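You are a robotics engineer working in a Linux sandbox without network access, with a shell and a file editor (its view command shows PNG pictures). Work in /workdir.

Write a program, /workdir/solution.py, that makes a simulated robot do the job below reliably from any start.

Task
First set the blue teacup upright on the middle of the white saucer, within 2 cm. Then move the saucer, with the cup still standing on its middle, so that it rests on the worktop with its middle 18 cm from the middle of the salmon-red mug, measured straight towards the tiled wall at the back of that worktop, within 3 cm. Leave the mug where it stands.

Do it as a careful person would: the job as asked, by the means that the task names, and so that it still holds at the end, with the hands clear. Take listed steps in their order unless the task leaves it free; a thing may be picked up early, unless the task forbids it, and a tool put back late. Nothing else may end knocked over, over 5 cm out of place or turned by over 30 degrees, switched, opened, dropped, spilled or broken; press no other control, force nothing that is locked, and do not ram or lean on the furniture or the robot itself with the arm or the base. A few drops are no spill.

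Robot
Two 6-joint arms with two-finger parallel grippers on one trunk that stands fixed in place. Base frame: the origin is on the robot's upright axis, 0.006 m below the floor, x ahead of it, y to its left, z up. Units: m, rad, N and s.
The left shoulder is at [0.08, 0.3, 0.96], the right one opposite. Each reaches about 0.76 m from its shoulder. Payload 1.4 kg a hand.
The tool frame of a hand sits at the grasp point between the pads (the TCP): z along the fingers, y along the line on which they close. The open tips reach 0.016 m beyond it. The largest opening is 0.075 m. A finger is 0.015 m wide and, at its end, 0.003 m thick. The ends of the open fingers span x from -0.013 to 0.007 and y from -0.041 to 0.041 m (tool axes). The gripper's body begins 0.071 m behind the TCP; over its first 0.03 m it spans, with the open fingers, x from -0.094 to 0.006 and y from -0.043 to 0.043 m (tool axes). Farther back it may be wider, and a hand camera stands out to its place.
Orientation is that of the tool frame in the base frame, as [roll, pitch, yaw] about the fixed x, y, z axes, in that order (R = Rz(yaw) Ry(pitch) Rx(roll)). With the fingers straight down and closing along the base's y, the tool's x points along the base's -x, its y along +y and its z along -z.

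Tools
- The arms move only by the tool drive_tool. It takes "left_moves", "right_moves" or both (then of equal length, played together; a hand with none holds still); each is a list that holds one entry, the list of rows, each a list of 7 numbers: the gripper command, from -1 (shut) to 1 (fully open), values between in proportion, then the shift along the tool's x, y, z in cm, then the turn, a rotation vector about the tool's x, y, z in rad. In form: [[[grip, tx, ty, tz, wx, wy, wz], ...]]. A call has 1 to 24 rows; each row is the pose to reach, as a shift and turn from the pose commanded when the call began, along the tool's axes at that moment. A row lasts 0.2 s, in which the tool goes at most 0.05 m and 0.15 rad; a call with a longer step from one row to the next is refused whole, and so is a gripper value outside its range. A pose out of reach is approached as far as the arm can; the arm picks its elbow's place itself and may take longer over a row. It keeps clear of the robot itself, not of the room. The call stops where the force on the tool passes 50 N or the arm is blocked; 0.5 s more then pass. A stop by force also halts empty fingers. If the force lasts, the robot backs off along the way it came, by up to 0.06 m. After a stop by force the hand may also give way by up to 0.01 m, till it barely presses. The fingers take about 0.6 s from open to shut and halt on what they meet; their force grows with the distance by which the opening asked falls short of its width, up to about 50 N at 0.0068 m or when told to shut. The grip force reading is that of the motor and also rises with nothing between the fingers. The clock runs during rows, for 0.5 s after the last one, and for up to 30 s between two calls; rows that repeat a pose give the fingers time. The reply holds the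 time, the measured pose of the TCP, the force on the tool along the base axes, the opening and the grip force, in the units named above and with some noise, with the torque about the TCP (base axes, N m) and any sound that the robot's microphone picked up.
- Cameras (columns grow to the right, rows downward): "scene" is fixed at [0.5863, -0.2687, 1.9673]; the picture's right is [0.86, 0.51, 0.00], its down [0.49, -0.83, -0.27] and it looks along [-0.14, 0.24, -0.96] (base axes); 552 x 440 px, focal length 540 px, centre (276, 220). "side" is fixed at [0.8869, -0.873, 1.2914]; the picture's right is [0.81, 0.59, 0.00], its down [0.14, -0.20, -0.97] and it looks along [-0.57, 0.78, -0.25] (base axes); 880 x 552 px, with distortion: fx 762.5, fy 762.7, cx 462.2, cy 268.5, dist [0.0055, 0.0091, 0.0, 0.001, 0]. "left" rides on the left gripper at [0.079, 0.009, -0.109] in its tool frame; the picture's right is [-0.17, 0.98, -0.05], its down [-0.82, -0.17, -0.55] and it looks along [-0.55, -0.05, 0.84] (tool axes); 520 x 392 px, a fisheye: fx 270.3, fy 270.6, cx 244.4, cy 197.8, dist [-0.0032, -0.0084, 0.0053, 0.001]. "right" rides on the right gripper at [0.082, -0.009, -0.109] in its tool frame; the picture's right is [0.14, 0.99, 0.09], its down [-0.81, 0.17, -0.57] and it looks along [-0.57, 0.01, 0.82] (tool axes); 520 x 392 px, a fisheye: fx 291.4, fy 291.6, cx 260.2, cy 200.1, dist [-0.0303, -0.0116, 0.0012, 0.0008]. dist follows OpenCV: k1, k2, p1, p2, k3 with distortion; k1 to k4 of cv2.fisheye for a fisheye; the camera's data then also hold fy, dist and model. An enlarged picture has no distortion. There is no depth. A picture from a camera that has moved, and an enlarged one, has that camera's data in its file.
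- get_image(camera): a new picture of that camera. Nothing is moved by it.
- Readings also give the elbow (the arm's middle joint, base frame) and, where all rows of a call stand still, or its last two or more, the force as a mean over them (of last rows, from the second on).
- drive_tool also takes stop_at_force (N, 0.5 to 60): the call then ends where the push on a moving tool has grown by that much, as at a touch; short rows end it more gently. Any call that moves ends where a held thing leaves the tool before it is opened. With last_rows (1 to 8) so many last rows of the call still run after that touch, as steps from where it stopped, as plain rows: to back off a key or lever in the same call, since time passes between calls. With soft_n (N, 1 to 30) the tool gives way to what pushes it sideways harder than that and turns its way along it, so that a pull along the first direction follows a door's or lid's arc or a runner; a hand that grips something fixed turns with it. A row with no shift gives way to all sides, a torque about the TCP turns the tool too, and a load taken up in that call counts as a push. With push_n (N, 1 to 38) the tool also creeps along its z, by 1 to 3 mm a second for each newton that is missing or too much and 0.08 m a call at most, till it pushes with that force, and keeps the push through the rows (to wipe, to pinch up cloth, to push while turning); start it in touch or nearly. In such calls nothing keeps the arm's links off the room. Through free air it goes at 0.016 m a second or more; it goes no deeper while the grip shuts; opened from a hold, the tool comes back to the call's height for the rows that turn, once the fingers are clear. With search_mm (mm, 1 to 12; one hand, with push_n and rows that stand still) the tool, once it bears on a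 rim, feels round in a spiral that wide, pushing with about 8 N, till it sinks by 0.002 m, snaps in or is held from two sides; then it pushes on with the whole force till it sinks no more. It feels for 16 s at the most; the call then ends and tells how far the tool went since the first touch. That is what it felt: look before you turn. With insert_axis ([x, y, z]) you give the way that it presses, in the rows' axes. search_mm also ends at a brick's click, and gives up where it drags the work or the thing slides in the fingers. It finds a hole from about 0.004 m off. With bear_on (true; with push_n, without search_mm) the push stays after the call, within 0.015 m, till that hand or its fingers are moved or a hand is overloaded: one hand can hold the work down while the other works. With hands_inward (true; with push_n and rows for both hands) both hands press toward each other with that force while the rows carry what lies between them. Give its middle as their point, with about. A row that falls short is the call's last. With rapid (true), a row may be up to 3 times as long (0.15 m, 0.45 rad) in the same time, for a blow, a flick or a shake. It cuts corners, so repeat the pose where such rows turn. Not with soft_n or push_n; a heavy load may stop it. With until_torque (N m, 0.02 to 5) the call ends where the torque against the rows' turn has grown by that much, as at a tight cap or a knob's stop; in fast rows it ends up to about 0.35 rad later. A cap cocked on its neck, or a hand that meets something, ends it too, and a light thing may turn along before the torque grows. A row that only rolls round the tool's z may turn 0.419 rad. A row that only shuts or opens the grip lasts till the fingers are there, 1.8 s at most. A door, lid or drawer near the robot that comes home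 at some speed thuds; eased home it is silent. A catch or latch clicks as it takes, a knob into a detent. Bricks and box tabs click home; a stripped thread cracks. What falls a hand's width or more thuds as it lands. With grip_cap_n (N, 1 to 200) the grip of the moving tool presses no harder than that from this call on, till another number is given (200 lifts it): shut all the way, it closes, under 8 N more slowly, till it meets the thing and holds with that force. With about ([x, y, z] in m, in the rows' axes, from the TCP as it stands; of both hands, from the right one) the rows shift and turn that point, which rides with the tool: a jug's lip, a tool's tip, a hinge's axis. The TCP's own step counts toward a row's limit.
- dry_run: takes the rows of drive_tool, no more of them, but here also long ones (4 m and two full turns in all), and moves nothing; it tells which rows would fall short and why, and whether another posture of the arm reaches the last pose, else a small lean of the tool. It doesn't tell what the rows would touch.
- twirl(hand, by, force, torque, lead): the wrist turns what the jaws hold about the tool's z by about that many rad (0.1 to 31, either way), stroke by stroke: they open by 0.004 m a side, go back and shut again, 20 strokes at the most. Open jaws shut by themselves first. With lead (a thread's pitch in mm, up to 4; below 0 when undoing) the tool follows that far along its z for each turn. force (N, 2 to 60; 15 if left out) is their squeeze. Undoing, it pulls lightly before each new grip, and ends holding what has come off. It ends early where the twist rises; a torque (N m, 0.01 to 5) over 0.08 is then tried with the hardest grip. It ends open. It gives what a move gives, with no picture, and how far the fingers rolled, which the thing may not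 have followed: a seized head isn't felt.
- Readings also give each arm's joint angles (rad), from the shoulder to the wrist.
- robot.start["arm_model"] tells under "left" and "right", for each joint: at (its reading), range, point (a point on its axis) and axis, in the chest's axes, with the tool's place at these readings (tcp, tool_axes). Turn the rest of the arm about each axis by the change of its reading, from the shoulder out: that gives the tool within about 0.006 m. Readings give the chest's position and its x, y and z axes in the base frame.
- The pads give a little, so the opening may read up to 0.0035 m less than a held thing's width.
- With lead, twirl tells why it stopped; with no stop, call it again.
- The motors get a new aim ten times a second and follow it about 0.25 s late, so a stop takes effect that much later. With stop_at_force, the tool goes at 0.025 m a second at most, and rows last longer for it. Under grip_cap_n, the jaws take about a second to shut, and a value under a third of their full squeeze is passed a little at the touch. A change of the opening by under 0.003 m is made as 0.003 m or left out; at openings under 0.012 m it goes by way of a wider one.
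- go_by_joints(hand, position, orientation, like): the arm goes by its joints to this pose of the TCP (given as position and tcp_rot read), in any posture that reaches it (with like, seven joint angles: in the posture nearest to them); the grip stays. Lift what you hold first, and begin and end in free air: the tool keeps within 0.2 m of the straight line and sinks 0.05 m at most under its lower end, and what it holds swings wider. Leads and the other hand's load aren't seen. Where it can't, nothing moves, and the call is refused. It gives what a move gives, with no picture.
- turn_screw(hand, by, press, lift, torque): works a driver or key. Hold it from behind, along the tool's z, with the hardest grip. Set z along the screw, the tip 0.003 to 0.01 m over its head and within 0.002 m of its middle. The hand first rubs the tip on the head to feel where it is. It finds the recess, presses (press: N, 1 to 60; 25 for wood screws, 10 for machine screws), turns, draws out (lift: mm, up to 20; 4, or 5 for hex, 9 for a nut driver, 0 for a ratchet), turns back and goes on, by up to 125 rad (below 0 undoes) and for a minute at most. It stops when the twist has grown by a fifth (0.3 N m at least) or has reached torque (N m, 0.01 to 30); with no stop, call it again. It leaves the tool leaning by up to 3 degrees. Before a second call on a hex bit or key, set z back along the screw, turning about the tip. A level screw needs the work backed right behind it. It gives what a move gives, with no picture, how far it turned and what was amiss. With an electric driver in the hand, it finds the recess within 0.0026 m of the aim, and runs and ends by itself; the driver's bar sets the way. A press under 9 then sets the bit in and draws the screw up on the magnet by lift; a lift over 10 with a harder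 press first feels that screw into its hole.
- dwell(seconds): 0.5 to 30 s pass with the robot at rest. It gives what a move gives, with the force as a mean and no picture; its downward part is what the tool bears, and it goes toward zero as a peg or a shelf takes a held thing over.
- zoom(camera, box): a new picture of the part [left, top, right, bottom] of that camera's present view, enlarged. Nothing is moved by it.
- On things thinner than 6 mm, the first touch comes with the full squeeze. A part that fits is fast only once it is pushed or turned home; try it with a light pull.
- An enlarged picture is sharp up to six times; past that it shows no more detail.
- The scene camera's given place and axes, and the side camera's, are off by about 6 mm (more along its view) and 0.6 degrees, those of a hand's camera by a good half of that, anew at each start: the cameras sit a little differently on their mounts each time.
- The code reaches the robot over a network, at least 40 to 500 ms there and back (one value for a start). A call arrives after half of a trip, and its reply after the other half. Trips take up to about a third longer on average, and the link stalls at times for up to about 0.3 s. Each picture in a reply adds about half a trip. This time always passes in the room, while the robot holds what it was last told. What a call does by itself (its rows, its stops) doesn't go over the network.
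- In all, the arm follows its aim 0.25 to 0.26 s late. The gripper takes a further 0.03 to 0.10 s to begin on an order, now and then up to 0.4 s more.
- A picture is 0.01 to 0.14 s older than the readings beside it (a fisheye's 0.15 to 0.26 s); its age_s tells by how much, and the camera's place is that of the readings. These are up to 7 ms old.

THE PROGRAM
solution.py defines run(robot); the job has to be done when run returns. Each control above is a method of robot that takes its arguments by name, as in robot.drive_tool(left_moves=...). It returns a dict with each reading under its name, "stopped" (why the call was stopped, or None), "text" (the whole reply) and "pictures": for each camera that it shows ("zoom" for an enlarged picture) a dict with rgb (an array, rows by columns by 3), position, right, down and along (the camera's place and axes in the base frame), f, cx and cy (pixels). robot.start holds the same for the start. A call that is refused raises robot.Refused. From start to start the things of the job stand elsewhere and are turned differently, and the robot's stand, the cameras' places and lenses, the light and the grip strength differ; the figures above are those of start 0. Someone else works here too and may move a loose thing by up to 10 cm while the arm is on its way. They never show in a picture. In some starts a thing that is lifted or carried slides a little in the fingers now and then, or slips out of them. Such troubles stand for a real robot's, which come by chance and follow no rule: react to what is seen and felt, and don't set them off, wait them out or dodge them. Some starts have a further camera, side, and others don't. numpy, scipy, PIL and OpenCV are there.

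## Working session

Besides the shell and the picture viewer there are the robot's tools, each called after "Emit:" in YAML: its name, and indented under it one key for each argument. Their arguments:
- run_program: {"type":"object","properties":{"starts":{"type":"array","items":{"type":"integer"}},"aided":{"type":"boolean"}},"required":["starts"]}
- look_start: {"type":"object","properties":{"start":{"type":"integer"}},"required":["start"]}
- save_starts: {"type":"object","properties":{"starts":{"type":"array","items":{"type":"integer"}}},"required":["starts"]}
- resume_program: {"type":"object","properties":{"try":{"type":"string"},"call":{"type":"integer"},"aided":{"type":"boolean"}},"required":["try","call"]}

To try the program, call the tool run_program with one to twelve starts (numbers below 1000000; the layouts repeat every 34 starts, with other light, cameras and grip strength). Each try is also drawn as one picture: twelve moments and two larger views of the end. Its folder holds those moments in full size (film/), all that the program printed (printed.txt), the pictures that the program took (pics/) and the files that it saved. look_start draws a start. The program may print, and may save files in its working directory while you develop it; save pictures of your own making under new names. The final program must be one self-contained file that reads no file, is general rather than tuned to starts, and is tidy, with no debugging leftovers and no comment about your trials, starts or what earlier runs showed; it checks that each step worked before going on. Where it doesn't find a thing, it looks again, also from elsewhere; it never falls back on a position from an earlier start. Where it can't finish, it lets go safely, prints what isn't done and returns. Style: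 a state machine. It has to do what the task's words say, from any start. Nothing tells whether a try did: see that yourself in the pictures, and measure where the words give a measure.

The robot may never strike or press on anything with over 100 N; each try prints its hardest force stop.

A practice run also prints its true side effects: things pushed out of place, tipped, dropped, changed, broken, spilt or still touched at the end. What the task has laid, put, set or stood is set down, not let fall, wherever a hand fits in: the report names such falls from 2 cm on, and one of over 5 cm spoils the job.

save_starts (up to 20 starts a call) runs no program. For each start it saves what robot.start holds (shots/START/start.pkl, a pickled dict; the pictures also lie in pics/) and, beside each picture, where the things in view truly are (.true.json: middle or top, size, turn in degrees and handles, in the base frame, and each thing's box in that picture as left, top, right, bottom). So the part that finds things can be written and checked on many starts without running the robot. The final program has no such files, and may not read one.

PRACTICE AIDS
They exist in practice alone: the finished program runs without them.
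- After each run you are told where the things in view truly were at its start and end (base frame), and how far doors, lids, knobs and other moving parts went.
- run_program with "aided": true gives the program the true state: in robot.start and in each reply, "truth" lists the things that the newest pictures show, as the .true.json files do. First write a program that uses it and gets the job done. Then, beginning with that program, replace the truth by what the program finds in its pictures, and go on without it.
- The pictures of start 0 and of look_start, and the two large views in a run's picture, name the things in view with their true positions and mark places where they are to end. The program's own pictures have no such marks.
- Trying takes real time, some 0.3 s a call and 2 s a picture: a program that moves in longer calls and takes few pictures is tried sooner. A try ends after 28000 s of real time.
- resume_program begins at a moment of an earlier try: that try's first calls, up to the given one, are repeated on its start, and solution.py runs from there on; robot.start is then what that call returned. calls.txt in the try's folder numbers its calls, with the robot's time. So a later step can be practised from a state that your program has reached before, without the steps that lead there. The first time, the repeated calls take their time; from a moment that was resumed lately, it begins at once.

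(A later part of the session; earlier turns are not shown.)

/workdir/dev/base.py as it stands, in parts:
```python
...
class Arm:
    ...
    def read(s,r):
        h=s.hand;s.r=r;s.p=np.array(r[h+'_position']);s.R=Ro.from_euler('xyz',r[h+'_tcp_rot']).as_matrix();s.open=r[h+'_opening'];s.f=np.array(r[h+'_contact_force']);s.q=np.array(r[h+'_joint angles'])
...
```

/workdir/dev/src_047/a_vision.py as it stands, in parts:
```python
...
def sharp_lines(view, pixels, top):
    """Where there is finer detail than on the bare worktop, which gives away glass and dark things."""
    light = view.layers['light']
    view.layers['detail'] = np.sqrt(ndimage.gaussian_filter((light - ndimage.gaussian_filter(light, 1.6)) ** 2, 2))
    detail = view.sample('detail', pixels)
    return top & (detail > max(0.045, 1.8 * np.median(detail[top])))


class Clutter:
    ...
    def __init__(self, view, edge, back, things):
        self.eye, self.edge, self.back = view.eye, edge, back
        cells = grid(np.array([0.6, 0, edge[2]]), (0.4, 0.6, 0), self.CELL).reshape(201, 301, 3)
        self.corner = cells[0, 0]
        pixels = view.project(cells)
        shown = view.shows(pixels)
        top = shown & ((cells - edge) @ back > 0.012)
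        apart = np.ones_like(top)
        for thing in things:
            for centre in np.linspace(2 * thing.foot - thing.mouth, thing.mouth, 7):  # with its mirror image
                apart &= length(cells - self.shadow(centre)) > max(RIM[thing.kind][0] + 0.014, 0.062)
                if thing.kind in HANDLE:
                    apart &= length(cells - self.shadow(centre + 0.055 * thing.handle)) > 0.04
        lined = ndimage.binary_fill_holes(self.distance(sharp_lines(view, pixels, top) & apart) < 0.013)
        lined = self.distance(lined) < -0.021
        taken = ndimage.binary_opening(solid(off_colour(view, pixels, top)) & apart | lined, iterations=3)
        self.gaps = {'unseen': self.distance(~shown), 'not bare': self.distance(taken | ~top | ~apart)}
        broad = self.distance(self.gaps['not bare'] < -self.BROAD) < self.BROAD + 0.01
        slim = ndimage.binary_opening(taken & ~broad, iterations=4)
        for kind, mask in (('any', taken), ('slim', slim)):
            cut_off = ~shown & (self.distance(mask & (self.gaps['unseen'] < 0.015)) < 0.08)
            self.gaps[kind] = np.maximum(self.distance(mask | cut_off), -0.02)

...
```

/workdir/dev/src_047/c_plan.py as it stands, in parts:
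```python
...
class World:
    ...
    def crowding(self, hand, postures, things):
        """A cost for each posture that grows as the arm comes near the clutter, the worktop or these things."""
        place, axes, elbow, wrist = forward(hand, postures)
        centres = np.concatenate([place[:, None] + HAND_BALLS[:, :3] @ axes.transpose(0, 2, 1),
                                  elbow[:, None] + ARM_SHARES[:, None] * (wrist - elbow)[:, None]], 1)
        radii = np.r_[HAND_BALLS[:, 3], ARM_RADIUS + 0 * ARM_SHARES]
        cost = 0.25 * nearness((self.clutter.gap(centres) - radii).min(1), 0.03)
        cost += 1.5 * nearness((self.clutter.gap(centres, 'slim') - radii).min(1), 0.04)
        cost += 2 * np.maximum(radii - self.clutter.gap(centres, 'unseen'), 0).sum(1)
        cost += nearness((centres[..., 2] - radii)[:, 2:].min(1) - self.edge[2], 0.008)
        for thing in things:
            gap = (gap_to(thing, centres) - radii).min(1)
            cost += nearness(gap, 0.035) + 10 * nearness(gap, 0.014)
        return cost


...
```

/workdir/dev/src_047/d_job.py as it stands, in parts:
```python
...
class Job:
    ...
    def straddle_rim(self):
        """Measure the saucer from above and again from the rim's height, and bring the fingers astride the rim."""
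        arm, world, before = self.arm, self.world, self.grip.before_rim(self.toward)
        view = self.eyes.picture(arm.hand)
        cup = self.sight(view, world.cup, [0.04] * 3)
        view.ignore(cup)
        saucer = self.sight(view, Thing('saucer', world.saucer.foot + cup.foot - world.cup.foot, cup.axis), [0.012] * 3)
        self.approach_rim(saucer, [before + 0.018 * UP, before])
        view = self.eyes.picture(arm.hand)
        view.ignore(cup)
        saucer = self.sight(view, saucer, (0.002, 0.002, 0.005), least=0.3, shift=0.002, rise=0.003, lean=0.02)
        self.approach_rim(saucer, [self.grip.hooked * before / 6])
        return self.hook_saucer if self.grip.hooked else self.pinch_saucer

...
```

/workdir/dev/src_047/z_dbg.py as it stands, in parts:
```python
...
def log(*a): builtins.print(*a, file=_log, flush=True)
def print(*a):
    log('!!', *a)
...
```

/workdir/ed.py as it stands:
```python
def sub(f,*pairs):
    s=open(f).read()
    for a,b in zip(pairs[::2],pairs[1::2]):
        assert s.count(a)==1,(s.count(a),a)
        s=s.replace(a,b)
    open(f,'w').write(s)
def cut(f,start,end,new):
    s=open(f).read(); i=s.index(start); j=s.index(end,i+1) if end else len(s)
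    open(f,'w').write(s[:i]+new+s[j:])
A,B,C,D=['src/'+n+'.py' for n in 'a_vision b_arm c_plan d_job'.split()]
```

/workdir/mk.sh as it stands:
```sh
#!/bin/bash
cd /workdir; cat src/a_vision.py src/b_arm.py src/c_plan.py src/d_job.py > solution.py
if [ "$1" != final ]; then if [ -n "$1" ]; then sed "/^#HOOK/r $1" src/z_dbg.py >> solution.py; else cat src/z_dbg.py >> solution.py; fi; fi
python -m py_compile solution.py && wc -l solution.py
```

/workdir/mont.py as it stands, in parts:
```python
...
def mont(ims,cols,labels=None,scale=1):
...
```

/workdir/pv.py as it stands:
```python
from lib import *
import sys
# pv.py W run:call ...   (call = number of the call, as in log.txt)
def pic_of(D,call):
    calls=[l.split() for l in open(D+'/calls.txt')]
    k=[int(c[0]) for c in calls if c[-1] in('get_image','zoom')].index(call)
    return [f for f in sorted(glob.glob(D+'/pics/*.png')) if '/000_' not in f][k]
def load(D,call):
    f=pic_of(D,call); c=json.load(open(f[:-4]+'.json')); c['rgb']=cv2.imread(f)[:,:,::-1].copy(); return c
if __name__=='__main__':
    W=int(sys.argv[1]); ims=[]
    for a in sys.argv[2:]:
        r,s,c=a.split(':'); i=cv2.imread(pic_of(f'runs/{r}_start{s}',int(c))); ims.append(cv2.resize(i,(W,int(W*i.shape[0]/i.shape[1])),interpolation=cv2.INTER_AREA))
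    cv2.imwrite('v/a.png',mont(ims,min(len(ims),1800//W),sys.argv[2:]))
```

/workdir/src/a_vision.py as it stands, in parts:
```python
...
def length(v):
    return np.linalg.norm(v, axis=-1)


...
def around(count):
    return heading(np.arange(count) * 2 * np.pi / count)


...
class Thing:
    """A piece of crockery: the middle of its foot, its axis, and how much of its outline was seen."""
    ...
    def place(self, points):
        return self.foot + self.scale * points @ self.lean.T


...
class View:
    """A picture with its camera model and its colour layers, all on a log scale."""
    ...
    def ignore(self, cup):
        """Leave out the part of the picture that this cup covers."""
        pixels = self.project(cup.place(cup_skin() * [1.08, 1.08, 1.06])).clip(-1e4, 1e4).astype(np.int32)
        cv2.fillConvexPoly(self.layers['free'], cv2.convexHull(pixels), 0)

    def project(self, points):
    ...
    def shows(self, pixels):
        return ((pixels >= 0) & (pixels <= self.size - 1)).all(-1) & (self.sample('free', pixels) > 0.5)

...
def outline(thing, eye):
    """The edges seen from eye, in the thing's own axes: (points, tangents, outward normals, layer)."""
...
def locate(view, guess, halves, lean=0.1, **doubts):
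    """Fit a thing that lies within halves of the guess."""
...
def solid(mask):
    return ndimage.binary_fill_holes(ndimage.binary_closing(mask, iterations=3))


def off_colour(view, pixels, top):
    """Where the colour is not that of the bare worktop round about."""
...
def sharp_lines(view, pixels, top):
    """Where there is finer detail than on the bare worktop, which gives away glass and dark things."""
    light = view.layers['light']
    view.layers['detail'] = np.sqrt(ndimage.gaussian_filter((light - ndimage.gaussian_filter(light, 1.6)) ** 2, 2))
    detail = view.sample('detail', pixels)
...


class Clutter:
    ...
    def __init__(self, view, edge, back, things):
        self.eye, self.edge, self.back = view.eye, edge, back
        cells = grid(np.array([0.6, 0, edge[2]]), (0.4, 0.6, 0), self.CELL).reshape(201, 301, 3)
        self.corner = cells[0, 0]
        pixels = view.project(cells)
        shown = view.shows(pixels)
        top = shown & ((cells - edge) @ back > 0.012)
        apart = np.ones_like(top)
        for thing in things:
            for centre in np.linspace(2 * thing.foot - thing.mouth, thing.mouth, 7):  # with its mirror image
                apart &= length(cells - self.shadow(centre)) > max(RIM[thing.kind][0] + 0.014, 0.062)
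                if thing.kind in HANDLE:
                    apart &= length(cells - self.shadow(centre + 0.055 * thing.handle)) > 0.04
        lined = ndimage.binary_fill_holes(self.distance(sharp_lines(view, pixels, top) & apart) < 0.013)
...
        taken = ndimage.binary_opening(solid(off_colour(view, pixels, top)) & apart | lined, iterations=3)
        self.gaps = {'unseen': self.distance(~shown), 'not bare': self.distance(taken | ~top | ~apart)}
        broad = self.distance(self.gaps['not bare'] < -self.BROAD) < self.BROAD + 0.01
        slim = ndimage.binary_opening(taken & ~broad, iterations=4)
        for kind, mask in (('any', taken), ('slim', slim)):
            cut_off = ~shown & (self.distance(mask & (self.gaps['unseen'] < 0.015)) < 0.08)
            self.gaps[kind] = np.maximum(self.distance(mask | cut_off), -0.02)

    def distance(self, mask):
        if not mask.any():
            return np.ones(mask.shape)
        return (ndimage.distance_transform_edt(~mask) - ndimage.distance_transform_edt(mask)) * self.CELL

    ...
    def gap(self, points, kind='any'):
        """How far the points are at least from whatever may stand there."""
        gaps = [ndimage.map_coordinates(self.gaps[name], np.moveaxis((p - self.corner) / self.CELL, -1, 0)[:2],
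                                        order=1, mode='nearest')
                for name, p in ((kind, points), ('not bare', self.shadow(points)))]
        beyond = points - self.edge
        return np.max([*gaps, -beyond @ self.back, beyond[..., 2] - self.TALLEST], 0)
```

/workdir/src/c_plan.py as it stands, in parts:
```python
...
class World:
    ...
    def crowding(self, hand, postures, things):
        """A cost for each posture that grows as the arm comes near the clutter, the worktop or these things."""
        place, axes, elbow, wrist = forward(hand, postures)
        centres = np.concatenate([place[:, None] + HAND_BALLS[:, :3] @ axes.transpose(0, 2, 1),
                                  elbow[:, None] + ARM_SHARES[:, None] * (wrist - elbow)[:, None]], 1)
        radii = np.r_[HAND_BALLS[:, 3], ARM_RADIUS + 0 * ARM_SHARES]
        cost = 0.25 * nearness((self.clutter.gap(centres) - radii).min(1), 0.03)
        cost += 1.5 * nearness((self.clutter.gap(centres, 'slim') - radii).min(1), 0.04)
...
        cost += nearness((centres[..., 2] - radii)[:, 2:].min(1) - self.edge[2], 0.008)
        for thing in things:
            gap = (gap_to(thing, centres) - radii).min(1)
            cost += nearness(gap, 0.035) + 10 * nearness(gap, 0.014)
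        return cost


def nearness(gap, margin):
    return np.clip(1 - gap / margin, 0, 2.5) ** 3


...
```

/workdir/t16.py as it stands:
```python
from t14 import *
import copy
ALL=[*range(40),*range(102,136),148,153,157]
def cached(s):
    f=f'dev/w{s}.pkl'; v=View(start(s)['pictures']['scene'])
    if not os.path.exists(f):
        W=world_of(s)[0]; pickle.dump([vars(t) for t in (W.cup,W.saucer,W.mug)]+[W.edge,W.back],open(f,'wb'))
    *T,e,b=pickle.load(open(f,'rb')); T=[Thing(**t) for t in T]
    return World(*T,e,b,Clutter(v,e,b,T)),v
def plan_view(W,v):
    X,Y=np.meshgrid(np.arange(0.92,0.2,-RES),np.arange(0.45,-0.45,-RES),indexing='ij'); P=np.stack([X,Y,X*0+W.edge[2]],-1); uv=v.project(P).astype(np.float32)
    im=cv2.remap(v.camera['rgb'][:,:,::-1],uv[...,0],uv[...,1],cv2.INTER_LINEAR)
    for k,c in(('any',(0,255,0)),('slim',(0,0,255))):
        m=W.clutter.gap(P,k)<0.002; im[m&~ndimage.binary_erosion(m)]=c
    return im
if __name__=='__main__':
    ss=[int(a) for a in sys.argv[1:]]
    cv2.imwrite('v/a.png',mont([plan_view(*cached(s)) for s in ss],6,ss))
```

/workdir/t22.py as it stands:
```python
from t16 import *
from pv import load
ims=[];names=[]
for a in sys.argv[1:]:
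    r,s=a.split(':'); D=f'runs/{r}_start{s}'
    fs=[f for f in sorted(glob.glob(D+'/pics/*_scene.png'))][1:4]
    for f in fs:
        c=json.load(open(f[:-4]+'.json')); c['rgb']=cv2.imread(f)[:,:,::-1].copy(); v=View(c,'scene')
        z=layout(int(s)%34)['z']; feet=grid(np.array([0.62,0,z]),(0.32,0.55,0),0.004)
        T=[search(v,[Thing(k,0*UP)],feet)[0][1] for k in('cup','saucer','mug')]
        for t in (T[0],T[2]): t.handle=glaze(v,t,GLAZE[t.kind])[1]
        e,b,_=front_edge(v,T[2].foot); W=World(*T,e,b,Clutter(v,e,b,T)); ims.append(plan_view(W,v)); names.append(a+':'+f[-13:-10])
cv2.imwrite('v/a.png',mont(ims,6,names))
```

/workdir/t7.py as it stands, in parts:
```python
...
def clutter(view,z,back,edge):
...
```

View /workdir/v/a.png

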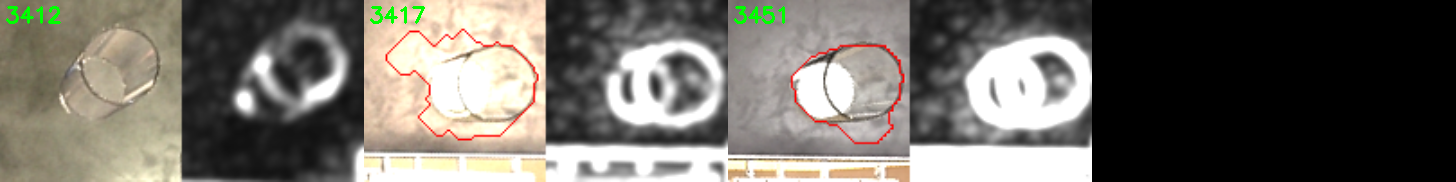

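```bash
cd /workdir && python - <<'E'
from ed import *
sub(A,"""    return top & (detail > max(0.045, 1.8 * np.median(detail[top])))
""","""    clear = top & (detail > max(0.045, 1.8 * np.median(detail[top])))
    faint = top & (detail > max(0.027, 2.4 * np.percentile(detail[top], 25)))
    return ndimage.binary_dilation(clear, iterations=6, mask=faint)
""","lined = self.distance(lined) < -0.021","lined = self.distance(lined) < -0.023")
sub(C,"""        cost += 2 * np.maximum(radii - self.clutter.gap(centres, 'unseen'), 0).sum(1)
""","""        unseen = self.clutter.gap(centres, 'unseen') - radii
        cost += 0.08 * nearness(unseen.min(1), 0.03) + 2 * np.maximum(-unseen, 0).sum(1)
""")
E
./mk.sh final; OMP_NUM_THREADS=1 python t23.py | tail -n +2 | grep -o '[0-9]*([0-9]*) tumbler[^;]*\|^[0-9]* things.*\|^grown.*'; time OMP_NUM_THREADS=1 python t17.py $(cat dev/new40) 2>&1 | tail -n +2 | cut -c1-170
```

```text
1215 solution.py
95(27) tumbler 33/16
153(17) tumbler 27/27
163(27) tumbler 107/15
3412(12) tumbler 33/33
271 things; area [0.019 0.092] glass layouts [12, 17, 27, 29]
grown: [(30, 0.0, 0.047)]
3401.0 r1 | r-1 70>70 toS:jar-6 slide:trivet-7 fromS:trivet10
3401.1 r1 | r-1 70>70 toS:jar-6 slide:trivet-7 fromS:trivet10
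3401.2 r1 | r-1 70>70 toS:jar-6 slide:trivet-7 fromS:trivet10
3435.0 r1 | r1 -20>60 fromS:mug8
3435.1 r1 | r1 -20>60 fromS:mug8
3435.2 r1 | r1 -40>60 fromS:mug8
3466.0 r1 | r1W40 -20>50 
3466.1 r1 | r1W40 -20>50 carry:mug10
3466.2 r1 | r1W40 -20>50 
3486.1 l-1 | r1 -10>50 carry:mug11
120 cases; touching 3 under 12 mm 8
real	2m6.312s
user	3m51.362s
sys	0m12.456s
```

```bash
cd /workdir && time OMP_NUM_THREADS=1 python t17.py 2>&1 | tail -n +2 | cut -c1-170
```

```text
1.0 r1 | r-1 70>70 slide:trivet1
1.1 r1 | r-1 70>70 slide:trivet1
1.2 r1 | r-1 70>70 pinch:mug10 carry:mug7 slide:trivet1
21.0 l-1 | r1 -20>70 | l1W40 -40>-20 | l1W22 -30>-10 pinch:bottle12 carry:bottle8 slide:bottle8 slide:mug7 fromS:mug2
21.1 r1 | l-1 -30>20 | l1W40 -50>-20 | l1W22 -30>-10 toCup:bottle11 slide:bottle11 slide:bottle3 slide:mug7 fromS:mug2
21.2 r1 | r1 -30>70 | l1W40 -40>-20 | l1W22 -30>-10 toCup:bottle4 carry:bottle-3 slide:bottle8 slide:mug7 fromS:mug2
35.0 r-1 | r-1 30>60 slide:trivet8
35.1 r-1 | l1 -30>-20 | r-1 -10>60 
35.2 r1 | r-1 50>60 slide:trivet8
123.0 r-1 | r-1 -10>60 | l1W40 -40>-20 | l1W22 -20>-10 slide:mug8 fromS:mug3
123.1 r-1 | l-1 -20>-40 | l-1 -40>-40 | r-1 40>60 | l1W40 -30>-20 | l1W22 -20>-10 carry:bottle9 slide:bottle9 slide:mug8 fromS:mug3
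123.2 r-1 | r-1 -10>60 | l1W40 -40>-20 | l1W22 -20>-10 pinch:bottle10 carry:bottle7 slide:mug8 fromS:mug3
134.0 r1 | r1 0>50 slide:mug9
134.1 r1 | r1 0>50 slide:mug9
134.2 r-1 | r1 0>50 toCup:mug10 slide:mug9
157.0 r-1 | l1 -10>-20 | r-1 -10>60 | l1W40 -40>-20 | l1W22 -20>-10 pinch:bottle12 fromS:trivet10 slide:mug8 fromS:mug3
157.1 r1 | l-1 -40>-40 | r-1 40>50 | l1 -50>-30 | l1W40 -30>-10 | l1W22 -10>-10 carry:bottle-2 slide:trivet9 fromS:trivet-3 slide:mug7 fromS:mug6 slide:mug8 fromS:mug3
157.2 r-1 | l-1 -40>-40 | r-1 60>60 | l1W40 -40>-30 | l1W22 -30>-10 carry:bottle4 fromS:trivet10 slide:mug11 slide:mug8 fromS:mug3
231 cases; touching 2 under 12 mm 17
real	4m14.862s
user	7m42.743s
sys	0m21.802s
```

```bash
cd /workdir && ./mk.sh
```

```text
1272 solution.py
```

Emit:
run_program:
  starts: [238,3401,3412,3446,3466,3435]
  aided: true

```text
start 238: the program ran to its end; ended at 87 s after 56 calls; force stops 0; side effects: none; picture: runs/050_start238/film.png
truly, at the start (base frame, m): teacup middle [0.66, -0.175, 0.946], turned -86.0 degrees; saucer middle [0.477, -0.122, 0.925], turned -28.0 degrees; deep worktop top [0.881, -0.154, 0.916], turned -97.0 degrees; lid middle [0.403, -0.345, 1.01], turned -160.0 degrees; spice jar middle [0.403, -0.345, 0.965], turned -160.0 degrees; squash bottle middle [0.545, 0.195, 1.029], turned -151.0 degrees; squash bottle cap middle [0.545, 0.195, 1.139], turned -151.0 degrees; mug middle [0.473, 0.029, 0.961], turned 83.0 degrees; teaspoon middle [0.571, -0.545, 0.923], turned 34.0 degrees; top drawer unit drawer middle [0.526, -0.446, 0.784], slid to 0.0 (shut 0.0, open 0.475); trivet middle [0.61, -0.384, 0.924], turned -37.0 degrees
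truly, at the end (base frame, m): teacup middle [0.66, -0.012, 0.953], turned -30.0 degrees; saucer middle [0.649, -0.007, 0.925], turned 12.0 degrees; deep worktop top [0.881, -0.154, 0.916], turned -97.0 degrees; lid middle [0.408, -0.349, 1.01], turned -163.0 degrees; spice jar middle [0.408, -0.349, 0.965], turned -163.0 degrees; squash bottle middle [0.545, 0.195, 1.029], turned -151.0 degrees; squash bottle cap middle [0.545, 0.195, 1.139], turned -151.0 degrees; mug middle [0.473, 0.029, 0.961], turned 83.0 degrees; trivet middle [0.61, -0.384, 0.924], turned -37.0 degrees; top drawer unit drawer middle [0.526, -0.446, 0.784], slid to 0.0 (shut 0.0, open 0.475); teaspoon middle [0.571, -0.545, 0.923], turned 34.0 degrees
truly, parts that move: top drawer unit drawer slides from 0 (shut) to 475 (open) mm: 0 at the start, 0 to 0 on the way, 0 at the end; second drawer unit drawer slides from 0 (shut) to 475 (open) mm: 0 at the start, 0 to 0 on the way, 0 at the end

start 3401: the program ran to its end; ended at 159 s after 95 calls; force stops 0; side effects: none; picture: runs/050_start3401/film.png
truly, at the start (base frame, m): teacup middle [0.646, -0.166, 0.942], turned -106.0 degrees; saucer middle [0.517, -0.26, 0.921], turned 96.0 degrees; deep worktop top [0.893, -0.079, 0.911], turned -91.0 degrees; olive oil bottle middle [0.524, 0.182, 1.055], turned 81.0 degrees; mug middle [0.478, -0.009, 0.96], turned 89.0 degrees; top drawer unit drawer middle [0.571, -0.408, 0.78], slid to 0.0 (shut 0.0, open 0.475); spice jar middle [0.585, -0.471, 0.961], turned -161.0 degrees; lid middle [0.585, -0.471, 1.006], turned -161.0 degrees; left crockery cupboard door middle [0.382, 0.391, 0.512], turned to 0.0 degrees (shut 0.0, open 108.0); lid middle [0.524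, 0.182, 1.193], turned 81.0 degrees; second drawer unit drawer middle [0.571, -0.408, 0.636], slid to 0.0 (shut 0.0, open 0.475); trivet middle [0.689, -0.373, 0.92], turned -95.0 degrees; right crockery cupboard door middle [0.378, 0.062, 0.512], turned to 0.0 degrees (shut 0.0, open 108.0)
truly, at the end (base frame, m): teacup middle [0.686, -0.036, 0.948], turned -35.0 degrees; saucer middle [0.673, -0.029, 0.921], turned 154.0 degrees; deep worktop top [0.893, -0.079, 0.911], turned -91.0 degrees; olive oil bottle middle [0.524, 0.182, 1.055], turned 81.0 degrees; lid middle [0.524, 0.182, 1.193], turned 81.0 degrees; mug middle [0.478, -0.009, 0.96], turned 89.0 degrees; lid middle [0.585, -0.471, 1.006], turned -161.0 degrees; spice jar middle [0.585, -0.471, 0.961], turned -161.0 degrees; top drawer unit drawer middle [0.571, -0.408, 0.78], slid to 0.0 (shut 0.0, open 0.475)
truly, parts that move: top drawer unit drawer slides from 0 (shut) to 475 (open) mm: 0 at the start, 0 to 0 on the way, 0 at the end; left crockery cupboard door turns from 0 (shut) to 108 (open) degrees: 0 at the start, 0 to 0 on the way, 0 at the end; second drawer unit drawer slides from 0 (shut) to 475 (open) mm: 0 at the start, 0 to 0 on the way, 0 at the end; right crockery cupboard door turns from 0 (shut) to 108 (open) degrees: 0 at the start, 0 to 0 on the way, 0 at the end

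start 3412: the program ran to its end; ended at 101 s after 58 calls; force stops 0; side effects: none; picture: runs/050_start3412/film.png
truly, at the start (base frame, m): teacup middle [0.674, -0.165, 0.931], turned -99.0 degrees; saucer middle [0.507, -0.144, 0.91], turned 19.0 degrees; deep worktop top [0.867, -0.118, 0.9], turned -93.0 degrees; lid middle [0.527, 0.294, 0.995], turned -41.0 degrees; tumbler middle [0.433, -0.379, 0.946], turned -77.0 degrees; spice jar middle [0.527, 0.294, 0.95], turned -41.0 degrees; mug middle [0.444, 0.101, 0.948], turned 87.0 degrees; top drawer unit drawer middle [0.534, -0.435, 0.769], slid to 0.0 (shut 0.0, open 0.475); teaspoon middle [0.634, -0.493, 0.907], turned -18.0 degrees; juice glass middle [0.613, -0.674, 0.941], turned -145.0 degrees
truly, at the end (base frame, m): teacup middle [0.64, 0.077, 0.937], turned 6.0 degrees; saucer middle [0.628, 0.074, 0.91], turned 48.0 degrees; deep worktop top [0.867, -0.118, 0.9], turned -93.0 degrees; tumbler middle [0.433, -0.379, 0.946], turned -77.0 degrees; lid middle [0.527, 0.294, 0.995], turned -41.0 degrees; spice jar middle [0.527, 0.294, 0.95], turned -41.0 degrees; mug middle [0.444, 0.101, 0.948], turned 87.0 degrees; top drawer unit drawer middle [0.534, -0.435, 0.769], slid to 0.0 (shut 0.0, open 0.475); trivet middle [0.655, -0.353, 0.909], turned -101.0 degrees
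truly, parts that move: top drawer unit drawer slides from 0 (shut) to 475 (open) mm: 0 at the start, 0 to 0 on the way, 0 at the end; second drawer unit drawer slides from 0 (shut) to 475 (open) mm: 0 at the start, 0 to 0 on the way, 0 at the end

start 3446: the program ran to its end; ended at 107 s after 58 calls; force stops 0; side effects: none; picture: runs/050_start3446/film.png
truly, at the start (base frame, m): teacup middle [0.674, -0.165, 0.931], turned -99.0 degrees; saucer middle [0.507, -0.144, 0.91], turned 19.0 degrees; deep worktop top [0.867, -0.118, 0.9], turned -93.0 degrees; lid middle [0.527, 0.294, 0.995], turned -41.0 degrees; tumbler middle [0.433, -0.379, 0.946], turned -77.0 degrees; spice jar middle [0.527, 0.294, 0.95], turned -41.0 degrees; mug middle [0.444, 0.101, 0.948], turned 87.0 degrees; top drawer unit drawer middle [0.534, -0.435, 0.769], slid to 0.0 (shut 0.0, open 0.475); teaspoon middle [0.634, -0.493, 0.907], turned -18.0 degrees; juice glass middle [0.613, -0.674, 0.941], turned -145.0 degrees
truly, at the end (base frame, m): teacup middle [0.633, 0.066, 0.937], turned -47.0 degrees; saucer middle [0.626, 0.073, 0.91], turned 48.0 degrees; deep worktop top [0.867, -0.118, 0.9], turned -93.0 degrees; tumbler middle [0.433, -0.379, 0.946], turned -77.0 degrees; lid middle [0.527, 0.294, 0.995], turned -41.0 degrees; spice jar middle [0.527, 0.294, 0.95], turned -41.0 degrees; mug middle [0.444, 0.101, 0.948], turned 87.0 degrees; top drawer unit drawer middle [0.534, -0.435, 0.769], slid to 0.0 (shut 0.0, open 0.475); trivet middle [0.655, -0.353, 0.909], turned -101.0 degrees
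truly, parts that move: top drawer unit drawer slides from 0 (shut) to 475 (open) mm: 0 at the start, 0 to 0 on the way, 0 at the end; second drawer unit drawer slides from 0 (shut) to 475 (open) mm: 0 at the start, 0 to 0 on the way, 0 at the end

start 3466: the program ran to its end; ended at 113 s after 62 calls; force stops 0; side effects: none; picture: runs/050_start3466/film.png
truly, at the start (base frame, m): teacup middle [0.73, -0.011, 0.934], turned -92.0 degrees; saucer middle [0.516, -0.157, 0.913], turned 164.0 degrees; deep worktop top [0.898, -0.051, 0.904], turned -92.0 degrees; squash bottle middle [0.484, -0.425, 1.017], turned -105.0 degrees; beer bottle middle [0.581, 0.268, 1.043], turned 82.0 degrees; top drawer unit drawer middle [0.567, -0.37, 0.772], slid to 0.0 (shut 0.0, open 0.475); mug middle [0.483, 0.052, 0.953], turned 88.0 degrees; squash bottle cap middle [0.484, -0.425, 1.127], turned -105.0 degrees; trivet middle [0.659, -0.305, 0.912], turned -140.0 degrees; second drawer unit drawer middle [0.567, -0.37, 0.629], slid to 0.0 (shut 0.0, open 0.475); beer bottle cap middle [0.581, 0.268, 1.179], turned 82.0 degrees; left crockery cupboard door middle [0.401, 0.433, 0.504], turned to 0.0 degrees (shut 0.0, open 108.0); right crockery cupboard door middle [0.388, 0.105, 0.504], turned to 0.0 degrees (shut 0.0, open 108.0)
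truly, at the end (base frame, m): teacup middle [0.674, 0.033, 0.941], turned -12.0 degrees; saucer middle [0.661, 0.036, 0.913], turned -134.0 degrees; deep worktop top [0.898, -0.051, 0.904], turned -92.0 degrees; squash bottle middle [0.484, -0.425, 1.017], turned -105.0 degrees; squash bottle cap middle [0.484, -0.425, 1.127], turned -105.0 degrees; beer bottle middle [0.581, 0.268, 1.043], turned 82.0 degrees; mug middle [0.483, 0.052, 0.953], turned 88.0 degrees; beer bottle cap middle [0.581, 0.268, 1.179], turned 82.0 degrees; top drawer unit drawer middle [0.567, -0.37, 0.772], slid to 0.0 (shut 0.0, open 0.475); trivet middle [0.659, -0.305, 0.912], turned -140.0 degrees
truly, parts that move: top drawer unit drawer slides from 0 (shut) to 475 (open) mm: 0 at the start, 0 to 0 on the way, 0 at the end; second drawer unit drawer slides from 0 (shut) to 475 (open) mm: 0 at the start, 0 to 0 on the way, 0 at the end; left crockery cupboard door turns from 0 (shut) to 108 (open) degrees: 0 at the start, 0 to 0 on the way, 0 at the end; right crockery cupboard door turns from 0 (shut) to 108 (open) degrees: 0 at the start, 0 to 0 on the way, 0 at the end

start 3435: the program ran to its end; ended at 129 s after 63 calls; force stops 0; side effects: none; picture: runs/050_start3435/film.png
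truly, at the start (base frame, m): teacup middle [0.646, -0.166, 0.942], turned -106.0 degrees; saucer middle [0.517, -0.26, 0.921], turned 96.0 degrees; deep worktop top [0.893, -0.079, 0.911], turned -91.0 degrees; olive oil bottle middle [0.524, 0.182, 1.055], turned 81.0 degrees; mug middle [0.478, -0.009, 0.96], turned 89.0 degrees; top drawer unit drawer middle [0.571, -0.408, 0.78], slid to 0.0 (shut 0.0, open 0.475); spice jar middle [0.585, -0.471, 0.961], turned -161.0 degrees; lid middle [0.585, -0.471, 1.006], turned -161.0 degrees; left crockery cupboard door middle [0.382, 0.391, 0.512], turned to 0.0 degrees (shut 0.0, open 108.0); lid middle [0.524, 0.182, 1.193], turned 81.0 degrees; second drawer unit drawer middle [0.571, -0.408, 0.636], slid to 0.0 (shut 0.0, open 0.475); trivet middle [0.689, -0.373, 0.92], turned -95.0 degrees; right crockery cupboard door middle [0.378, 0.062, 0.512], turned to 0.0 degrees (shut 0.0, open 108.0)
truly, at the end (base frame, m): teacup middle [0.668, -0.049, 0.948], turned -50.0 degrees; saucer middle [0.658, -0.031, 0.921], turned 142.0 degrees; deep worktop top [0.893, -0.079, 0.911], turned -91.0 degrees; olive oil bottle middle [0.524, 0.182, 1.055], turned 81.0 degrees; lid middle [0.524, 0.182, 1.193], turned 81.0 degrees; mug middle [0.478, -0.009, 0.96], turned 89.0 degrees; lid middle [0.585, -0.471, 1.006], turned -161.0 degrees; spice jar middle [0.585, -0.471, 0.961], turned -161.0 degrees
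truly, parts that move: top drawer unit drawer slides from 0 (shut) to 475 (open) mm: 0 at the start, 0 to 0 on the way, 0 at the end; left crockery cupboard door turns from 0 (shut) to 108 (open) degrees: 0 at the start, 0 to 0 on the way, 0 at the end; second drawer unit drawer slides from 0 (shut) to 475 (open) mm: 0 at the start, 0 to 0 on the way, 0 at the end; right crockery cupboard door turns from 0 (shut) to 108 (open) degrees: 0 at the start, 0 to 0 on the way, 0 at the end
```

```bash
cd /workdir && for s in 238 3401 3412 3446 3466 3435; do echo == $s; grep '!!\|TEXT\|== pinch_cup\|== straddle' runs/050_start$s/log.txt | grep -v Done | cut -c1-150; done; OMP_NUM_THREADS=1 python t22.py 050:238 050:3401 >/dev/null
```

```text
== 238
== pinch_cup call 8 t=12.7 ('right', -1, 0, 0)
== straddle_rim call 34 t=51.6 ('right', -1, 30, 67)
!! END cup [0 1] t0 saucer [0 4] t=86.0
== 3401
== pinch_cup call 10 t=17.3 ('right', 1, 15, 0)
== straddle_rim call 38 t=61.7 ('right', 1, -10, 67)
!! straddle_rim: the saucer is not where it was
== straddle_rim call 49 t=81.1 ('right', 1, -10, 67)
!! straddle_rim: the saucer is not where it was
== straddle_rim call 60 t=100.1 ('right', 1, -10, 67)
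!! straddle_rim: the saucer is not where it was
== straddle_rim call 71 t=119.0 ('right', 1, -10, 67)
!! END cup [2 0] t0 saucer [15  3] t=157.7
== 3412
== pinch_cup call 8 t=15.0 ('right', -1, -10, 0)
== straddle_rim call 36 t=61.8 ('right', 1, 30, 67)
!! END cup [-1  2] t0 saucer [5 2] t=99.3
== 3446
== pinch_cup call 8 t=15.2 ('right', -1, 0, 0)
== straddle_rim call 36 t=65.2 ('right', 1, 20, 67)
!! END cup [-2  3] t0 saucer [3 1] t=104.6
== 3466
== pinch_cup call 10 t=19.7 ('right', -1, 15, 0)
== straddle_rim call 38 t=69.8 ('right', -1, -10, 67)
!! END cup [0 0] t0 saucer [-1 10] t=111.6
== 3435
== pinch_cup call 10 t=21.9 ('right', 1, 10, 0)
== straddle_rim call 39 t=79.5 ('right', 1, 10, 67)
!! END cup [ 2 -8] t0 saucer [0 1] t=126.1
```

View /workdir/v/a.png

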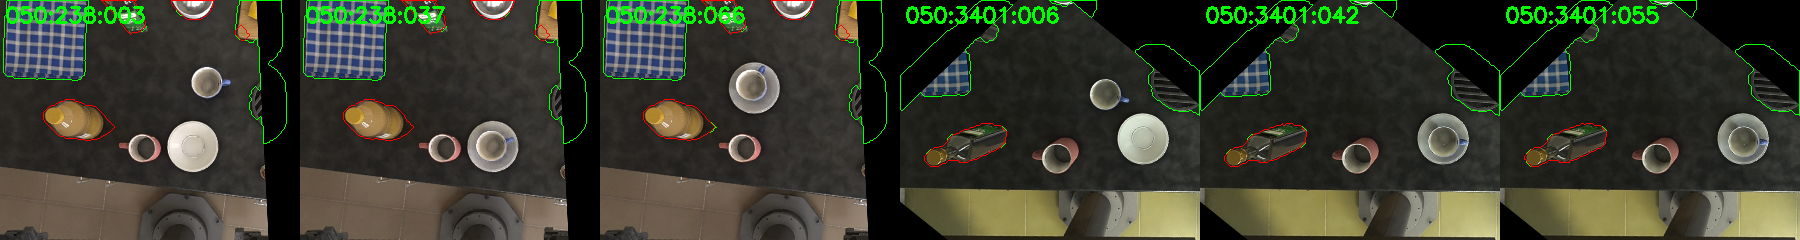

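```bash
cd /workdir && grep -A6 '== straddle' runs/050_start3401/log.txt | cut -c1-150; cat pv.py; echo; for f in runs/0{39,40,43,45,50}_*/log.txt; do grep -A5 '== straddle' $f | grep 'fit ' | awk '{printf "%s:%s ",$3,$NF} END{print ""}'; done | tr -d 'm' | sed 's/cup:/|/g; s/saucer://g' | tr '\n' ' '
```

```text
== straddle_rim call 38 t=61.7 ('right', 1, -10, 67)
  39 fit cup [ 529 -272  904] ax[4. 7.] s1.000 m0.62
  39 fit saucer [ 528 -271  899] ax[4. 7.] s1.000 m0.65
  40 go [ 430 -255  924] err[0 1 1] b65 e2.38 L0.0 o0.0267 T[ 517 -261  948]y-95t0 S[ 517 -260  921]y96t0
  41 fit saucer [ 525 -268  902] ax[5. 7.] s1.000 m0.26
!! straddle_rim: the saucer is not where it was
== let_go call 41 t=64.9 
--
== straddle_rim call 49 t=81.1 ('right', 1, -10, 67)
  50 fit cup [ 527 -272  906] ax[4. 8.] s1.000 m0.73
  50 fit saucer [ 527 -270  900] ax[4. 7.] s1.000 m0.62
  51 go [ 428 -256  924] err[-1  0  0] b65 e2.39 L0.0 o0.0267 T[ 517 -261  948]y-95t0 S[ 517 -260  921]y96t0
  52 fit saucer [ 524 -266  903] ax[5. 6.] s1.000 m0.25
!! straddle_rim: the saucer is not where it was
== let_go call 52 t=84.2 
--
== straddle_rim call 60 t=100.1 ('right', 1, -10, 67)
  61 fit cup [ 526 -272  906] ax[4. 7.] s1.000 m0.73
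  61 fit saucer [ 527 -270  900] ax[4. 7.] s1.000 m0.62
  62 go [ 428 -256  925] err[-1  0  0] b65 e2.38 L0.0 o0.0267 T[ 517 -261  948]y-95t0 S[ 517 -260  921]y96t0
  63 fit saucer [ 524 -266  903] ax[5. 6.] s1.000 m0.25
!! straddle_rim: the saucer is not where it was
== let_go call 63 t=103.2 
--
== straddle_rim call 71 t=119.0 ('right', 1, -10, 67)
  72 fit cup [ 526 -272  907] ax[4. 7.] s1.000 m0.74
  72 fit saucer [ 527 -270  901] ax[4. 7.] s1.000 m0.61
  73 go [ 429 -255  925] err[ 0  0 -1] b65 e2.38 L0.0 o0.0267 T[ 517 -261  948]y-95t0 S[ 517 -260  921]y96t0
  74 fit saucer [ 524 -265  903] ax[5. 6.] s1.000 m0.31
  75 go [ 455 -256  926] err[-1  0 -3] b64 e2.28 L0.0 o0.0267 T[ 517 -261  948]y-95t0 S[ 517 -260  921]y96t0
== pinch_saucer call 75 t=124.1 
from lib import *
import sys
# pv.py W run:call ...   (call = number of the call, as in log.txt)
def pic_of(D,call):
    calls=[l.split() for l in open(D+'/calls.txt')]
    k=[int(c[0]) for c in calls if c[-1] in('get_image','zoom')].index(call)
    return [f for f in sorted(glob.glob(D+'/pics/*.png')) if '/000_' not in f][k]
def load(D,call):
    f=pic_of(D,call); c=json.load(open(f[:-4]+'.json')); c['rgb']=cv2.imread(f)[:,:,::-1].copy(); return c
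if __name__=='__main__':
    W=int(sys.argv[1]); ims=[]
    for a in sys.argv[2:]:
        r,s,c=a.split(':'); i=cv2.imread(pic_of(f'runs/{r}_start{s}',int(c))); ims.append(cv2.resize(i,(W,int(W*i.shape[0]/i.shape[1])),interpolation=cv2.INTER_AREA))
    cv2.imwrite('v/a.png',mont(ims,min(len(ims),1800//W),sys.argv[2:]))

  |0.70 0.61 0.49  |0.75 0.69 0.54  |0.64 0.62 0.54  |0.62 0.57 0.44  |0.73 0.61 0.46  |0.46 0.60 0.54  |0.76 0.67 0.50  |0.62 0.60 0.56  |0.47 0.64 0.61  |0.78 0.60 0.43  |0.79 0.65 0.58  |0.73 0.61 0.46  |0.73 0.64 0.51  |0.68 0.62 0.60  |0.69 0.67 0.54  |0.62 0.65 0.26 |0.73 0.62 0.25 |0.73 0.62 0.25 |0.74 0.61 0.31  |0.78 0.50 0.35  |0.70 0.47 0.32  |0.77 0.61 0.60  |0.62 0.67 0.61  grep: runs/039_*/log.txt: No such file or directory
grep: runs/040_*/log.txt: No such file or directory
```

```bash
cd /workdir && ./mk.sh final >/dev/null && cat > t29.py <<'E'
from t16 import *
from pv import load
import re
def cases():
    for f in sorted(glob.glob('runs/0[3-9][0-9]_*/log.txt')):
        L=open(f).read().split('\n')
        for i,l in enumerate(L):
            if l.startswith('== straddle_rim'):
                F=[x for x in L[i+1:i+8] if ' fit ' in x][:3]
                if len(F)<3 or [x.split()[2] for x in F]!=['cup','saucer','saucer']: continue
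                T=[]
                for x in F:
                    a,b=[np.array(g.split(),float) for g in re.findall(r'\[([^\]]*)\]',x)]; ax=np.sin(np.radians(b))
                    T.append(Thing(x.split()[2],a/1000,np.r_[ax,np.sqrt(1-ax@ax)],match=float(x.split()[-1][1:])))
                yield os.path.dirname(f),int(F[2].split()[0]),T,l[l.index('('):]
if __name__=='__main__':
    C=sorted(cases(),key=lambda c:c[2][2].match); print([(c[0][5:].replace('_start',':'),c[2][2].match) for c in C[:14]],len(C))
    ims=[];names=[];seen=set()
    for D,call,(cup,s1,s2),g in C:
        if D in seen or len(seen)==6: continue
        seen.add(D); c=load(D,call); v=View(c); v.ignore(cup); K=3
        im=cv2.resize(c['rgb'][:,:,::-1],None,fx=K,fy=K,interpolation=cv2.INTER_CUBIC)
        P=v.project(s2.place(outline(s2,v.eye)[0][0]))
        for p,ok in zip(P,v.shows(P)): cv2.circle(im,tuple(((p+.5)*K).astype(int)),2,(0,255,0) if ok else (0,0,255),-1)
        print(D,g,'free',v.shows(P).mean().round(2))
        ims.append(cv2.resize(im,(600,452),interpolation=cv2.INTER_AREA)); names.append(f'{D[5:]} {s2.match}')
    cv2.imwrite('v/a.png',mont(ims,3,names))
E
OMP_NUM_THREADS=1 python t29.py | tail -n +2
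```

```text
[('050:3401', 0.25), ('050:3401', 0.25), ('050:3401', 0.26), ('050:3401', 0.31), ('050:3435', 0.32), ('050:3412', 0.35), ('033:21', 0.39), ('041:216', 0.39), ('033:21', 0.4), ('043:237', 0.43), ('043:231', 0.44), ('043:232', 0.46), ('045:14', 0.46), ('038:2', 0.47)] 46
runs/050_start3401 ('right', 1, -10, 67) free 0.72
runs/050_start3435 ('right', 1, 10, 67) free 0.68
runs/050_start3412 ('right', 1, 30, 67) free 0.61
runs/033_start21 ('left', 1, -30, 22) free 0.69
runs/041_start216 ('right', 1, 20, 67) free 0.67
runs/043_start237 ('right', 1, 30, 67) free 0.75
```

View /workdir/v/a.png

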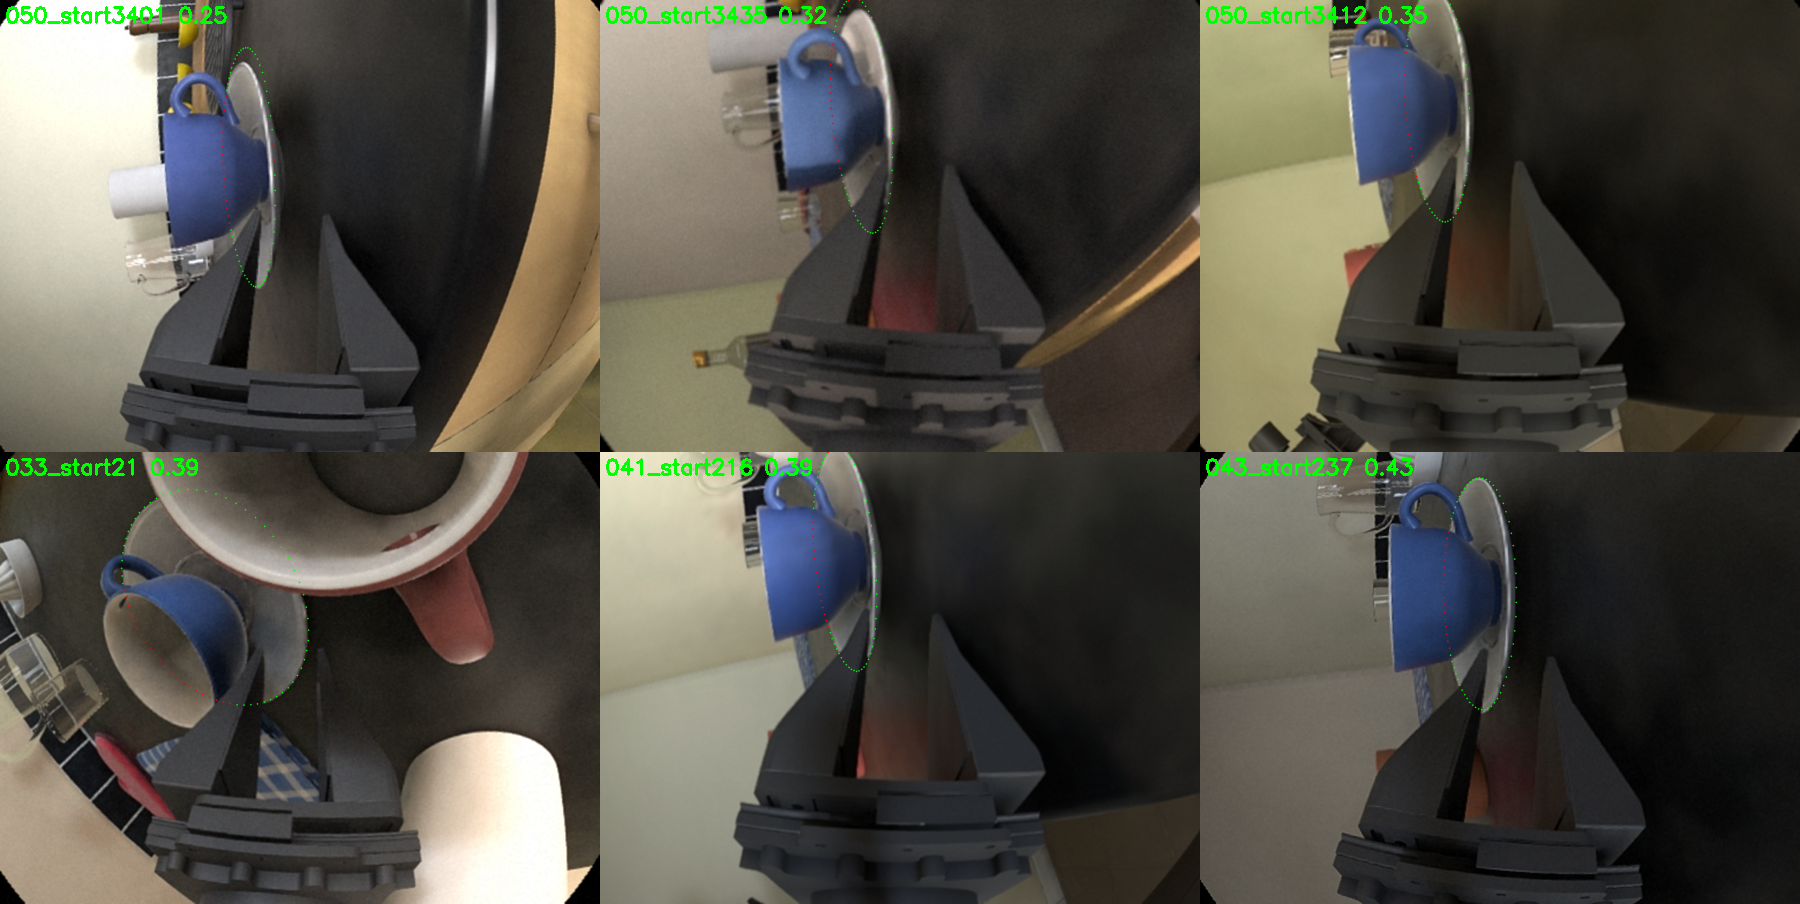

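```bash
cd /workdir && cat > t30.py <<'E'
from t29 import *
for D,call,(cup,s1,s2),g in sorted(cases(),key=lambda c:c[2][2].match):
    v=View(load(D,call)); v.ignore(cup)
    a=locate(v,s1,(0.002,0.002,0.005),shift=0.002,rise=0.003,lean=0.02)
    b=locate(v,s1,(0.008,0.008,0.005),shift=0.005,rise=0.003,lean=0.02)
    w=max(locate(v,replace(s1,foot=s1.foot+0.05*d),(0.008,0.008,0.005),shift=0.005,rise=0.003,lean=0.02).match for d in around(6))
    f=lambda t:f'{t.match:.2f} {np.round((t.foot-s1.foot)*1000).astype(int)}'
    print(D[5:].replace('_start',':'),f(a),'|',f(b),f'| wrong {w:.2f}')
E
OMP_NUM_THREADS=1 python t30.py | tail -n +2
```

```text
050:3401 0.29 [-3  4  3] | 0.49 [ 7 11  0] | wrong 0.32
050:3401 0.26 [-3  4  3] | 0.53 [ 7 11  0] | wrong 0.35
050:3401 0.26 [2 3 2] | 0.49 [ 7 12  1] | wrong 0.36
050:3401 0.31 [-3  5  2] | 0.54 [ 7 11 -1] | wrong 0.33
050:3435 0.31 [-2  2  3] | 0.49 [ 3 11 -2] | wrong 0.33
050:3412 0.35 [ 3 -2 -1] | 0.35 [ 4 -1 -1] | wrong 0.24
033:21 0.39 [-1 -3 -2] | 0.39 [-1 -3 -2] | wrong 0.15
041:216 0.39 [ 3  0 -2] | 0.39 [ 4  0 -3] | wrong 0.22
033:21 0.40 [-2 -3 -1] | 0.40 [-2 -3 -1] | wrong 0.15
043:237 0.44 [-2  1  0] | 0.44 [-4  0  0] | wrong 0.35
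043:231 0.46 [-2 -2  1] | 0.49 [-4 -4  1] | wrong 0.39
043:232 0.46 [ 0  5 -1] | 0.49 [ 2  7 -2] | wrong 0.32
045:14 0.46 [-1  0 -1] | 0.47 [-2 -1  0] | wrong 0.33Traceback (most recent call last):
  File "/workdir/t30.py", line 3, in <module>
    v=View(load(D,call)); v.ignore(cup)
           ~~~~^^^^^^^^
  File "/workdir/pv.py", line 9, in load
    f=pic_of(D,call); c=json.load(open(f[:-4]+'.json')); c['rgb']=cv2.imread(f)[:,:,::-1].copy(); return c
  File "/workdir/pv.py", line 6, in pic_of
    k=[int(c[0]) for c in calls if c[-1] in('get_image','zoom')].index(call)
ValueError: 45 is not in list
```

```bash
cd /workdir && cat > t30.py <<'E'
from t29 import *
R=[]
for D,call,(cup,s1,s2),g in cases():
    try: v=View(load(D,call))
    except ValueError: continue
    v.ignore(cup)
    a=locate(v,s1,(0.002,0.002,0.005),shift=0.002,rise=0.003,lean=0.02)
    b=locate(v,s1,(0.008,0.008,0.005),shift=0.005,rise=0.003,lean=0.02)
    if abs(a.match-s2.match)>0.15: continue
    R.append(b.match)
    if length(a.foot-b.foot)>0.004 or b.match<a.match-0.03: print(D[5:],f'{a.match:.2f} {b.match:.2f}',np.round((b.foot-a.foot)*1000))
print(len(R),np.sort(R)[:5].round(2))
E
OMP_NUM_THREADS=1 python t30.py | tail -n +2
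python - <<'E'
from ed import *
sub(D,"(0.002, 0.002, 0.005), least=0.3, shift=0.002,","(0.008, 0.008, 0.005), least=0.25, shift=0.005,")
sub(A,"""        lined = ndimage.binary_fill_holes(self.distance(sharp_lines(view, pixels, top) & apart) < 0.013)
        lined = self.distance(lined) < -0.023
        taken = ndimage.binary_opening(solid(off_colour(view, pixels, top)) & apart | lined, iterations=3)
""","""        lines, odd = sharp_lines(view, pixels, top) & apart, solid(off_colour(view, pixels, top)) & apart
        lined = self.distance(ndimage.binary_fill_holes(self.distance(lines) < 0.013)) < -0.023
        taken = ndimage.binary_opening(odd | lined, iterations=3)
        slivers = odd & lines & (self.distance(taken) > 0.03)  # of things that the picture's border cuts off
""","""self.distance(mask & (self.gaps['unseen'] < 0.015))""","""self.distance((mask | slivers) & (self.gaps['unseen'] < 0.015))""")
E
./mk.sh final; OMP_NUM_THREADS=1 python t23.py | tail -n +2 | grep -o '^[0-9]* things.*\|^grown.*'; OMP_NUM_THREADS=1 python t16.py 238 3446 3413 182 34 38 12 51 114 3401 39 3466 >/dev/null
```

```text
050_start3401 0.26 0.49 [ 5.  9. -1.]
050_start3401 0.29 0.49 [10.  7. -4.]
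050_start3401 0.26 0.53 [10.  7. -3.]
050_start3401 0.31 0.54 [10.  7. -3.]
050_start3435 0.31 0.49 [ 5.  9. -5.]
45 [0.35 0.39 0.39 0.4  0.44]
1216 solution.py
271 things; area [0.021 0.094] glass layouts [12, 17, 27, 29]
grown: [(30, 0.041, 0.06)]
```

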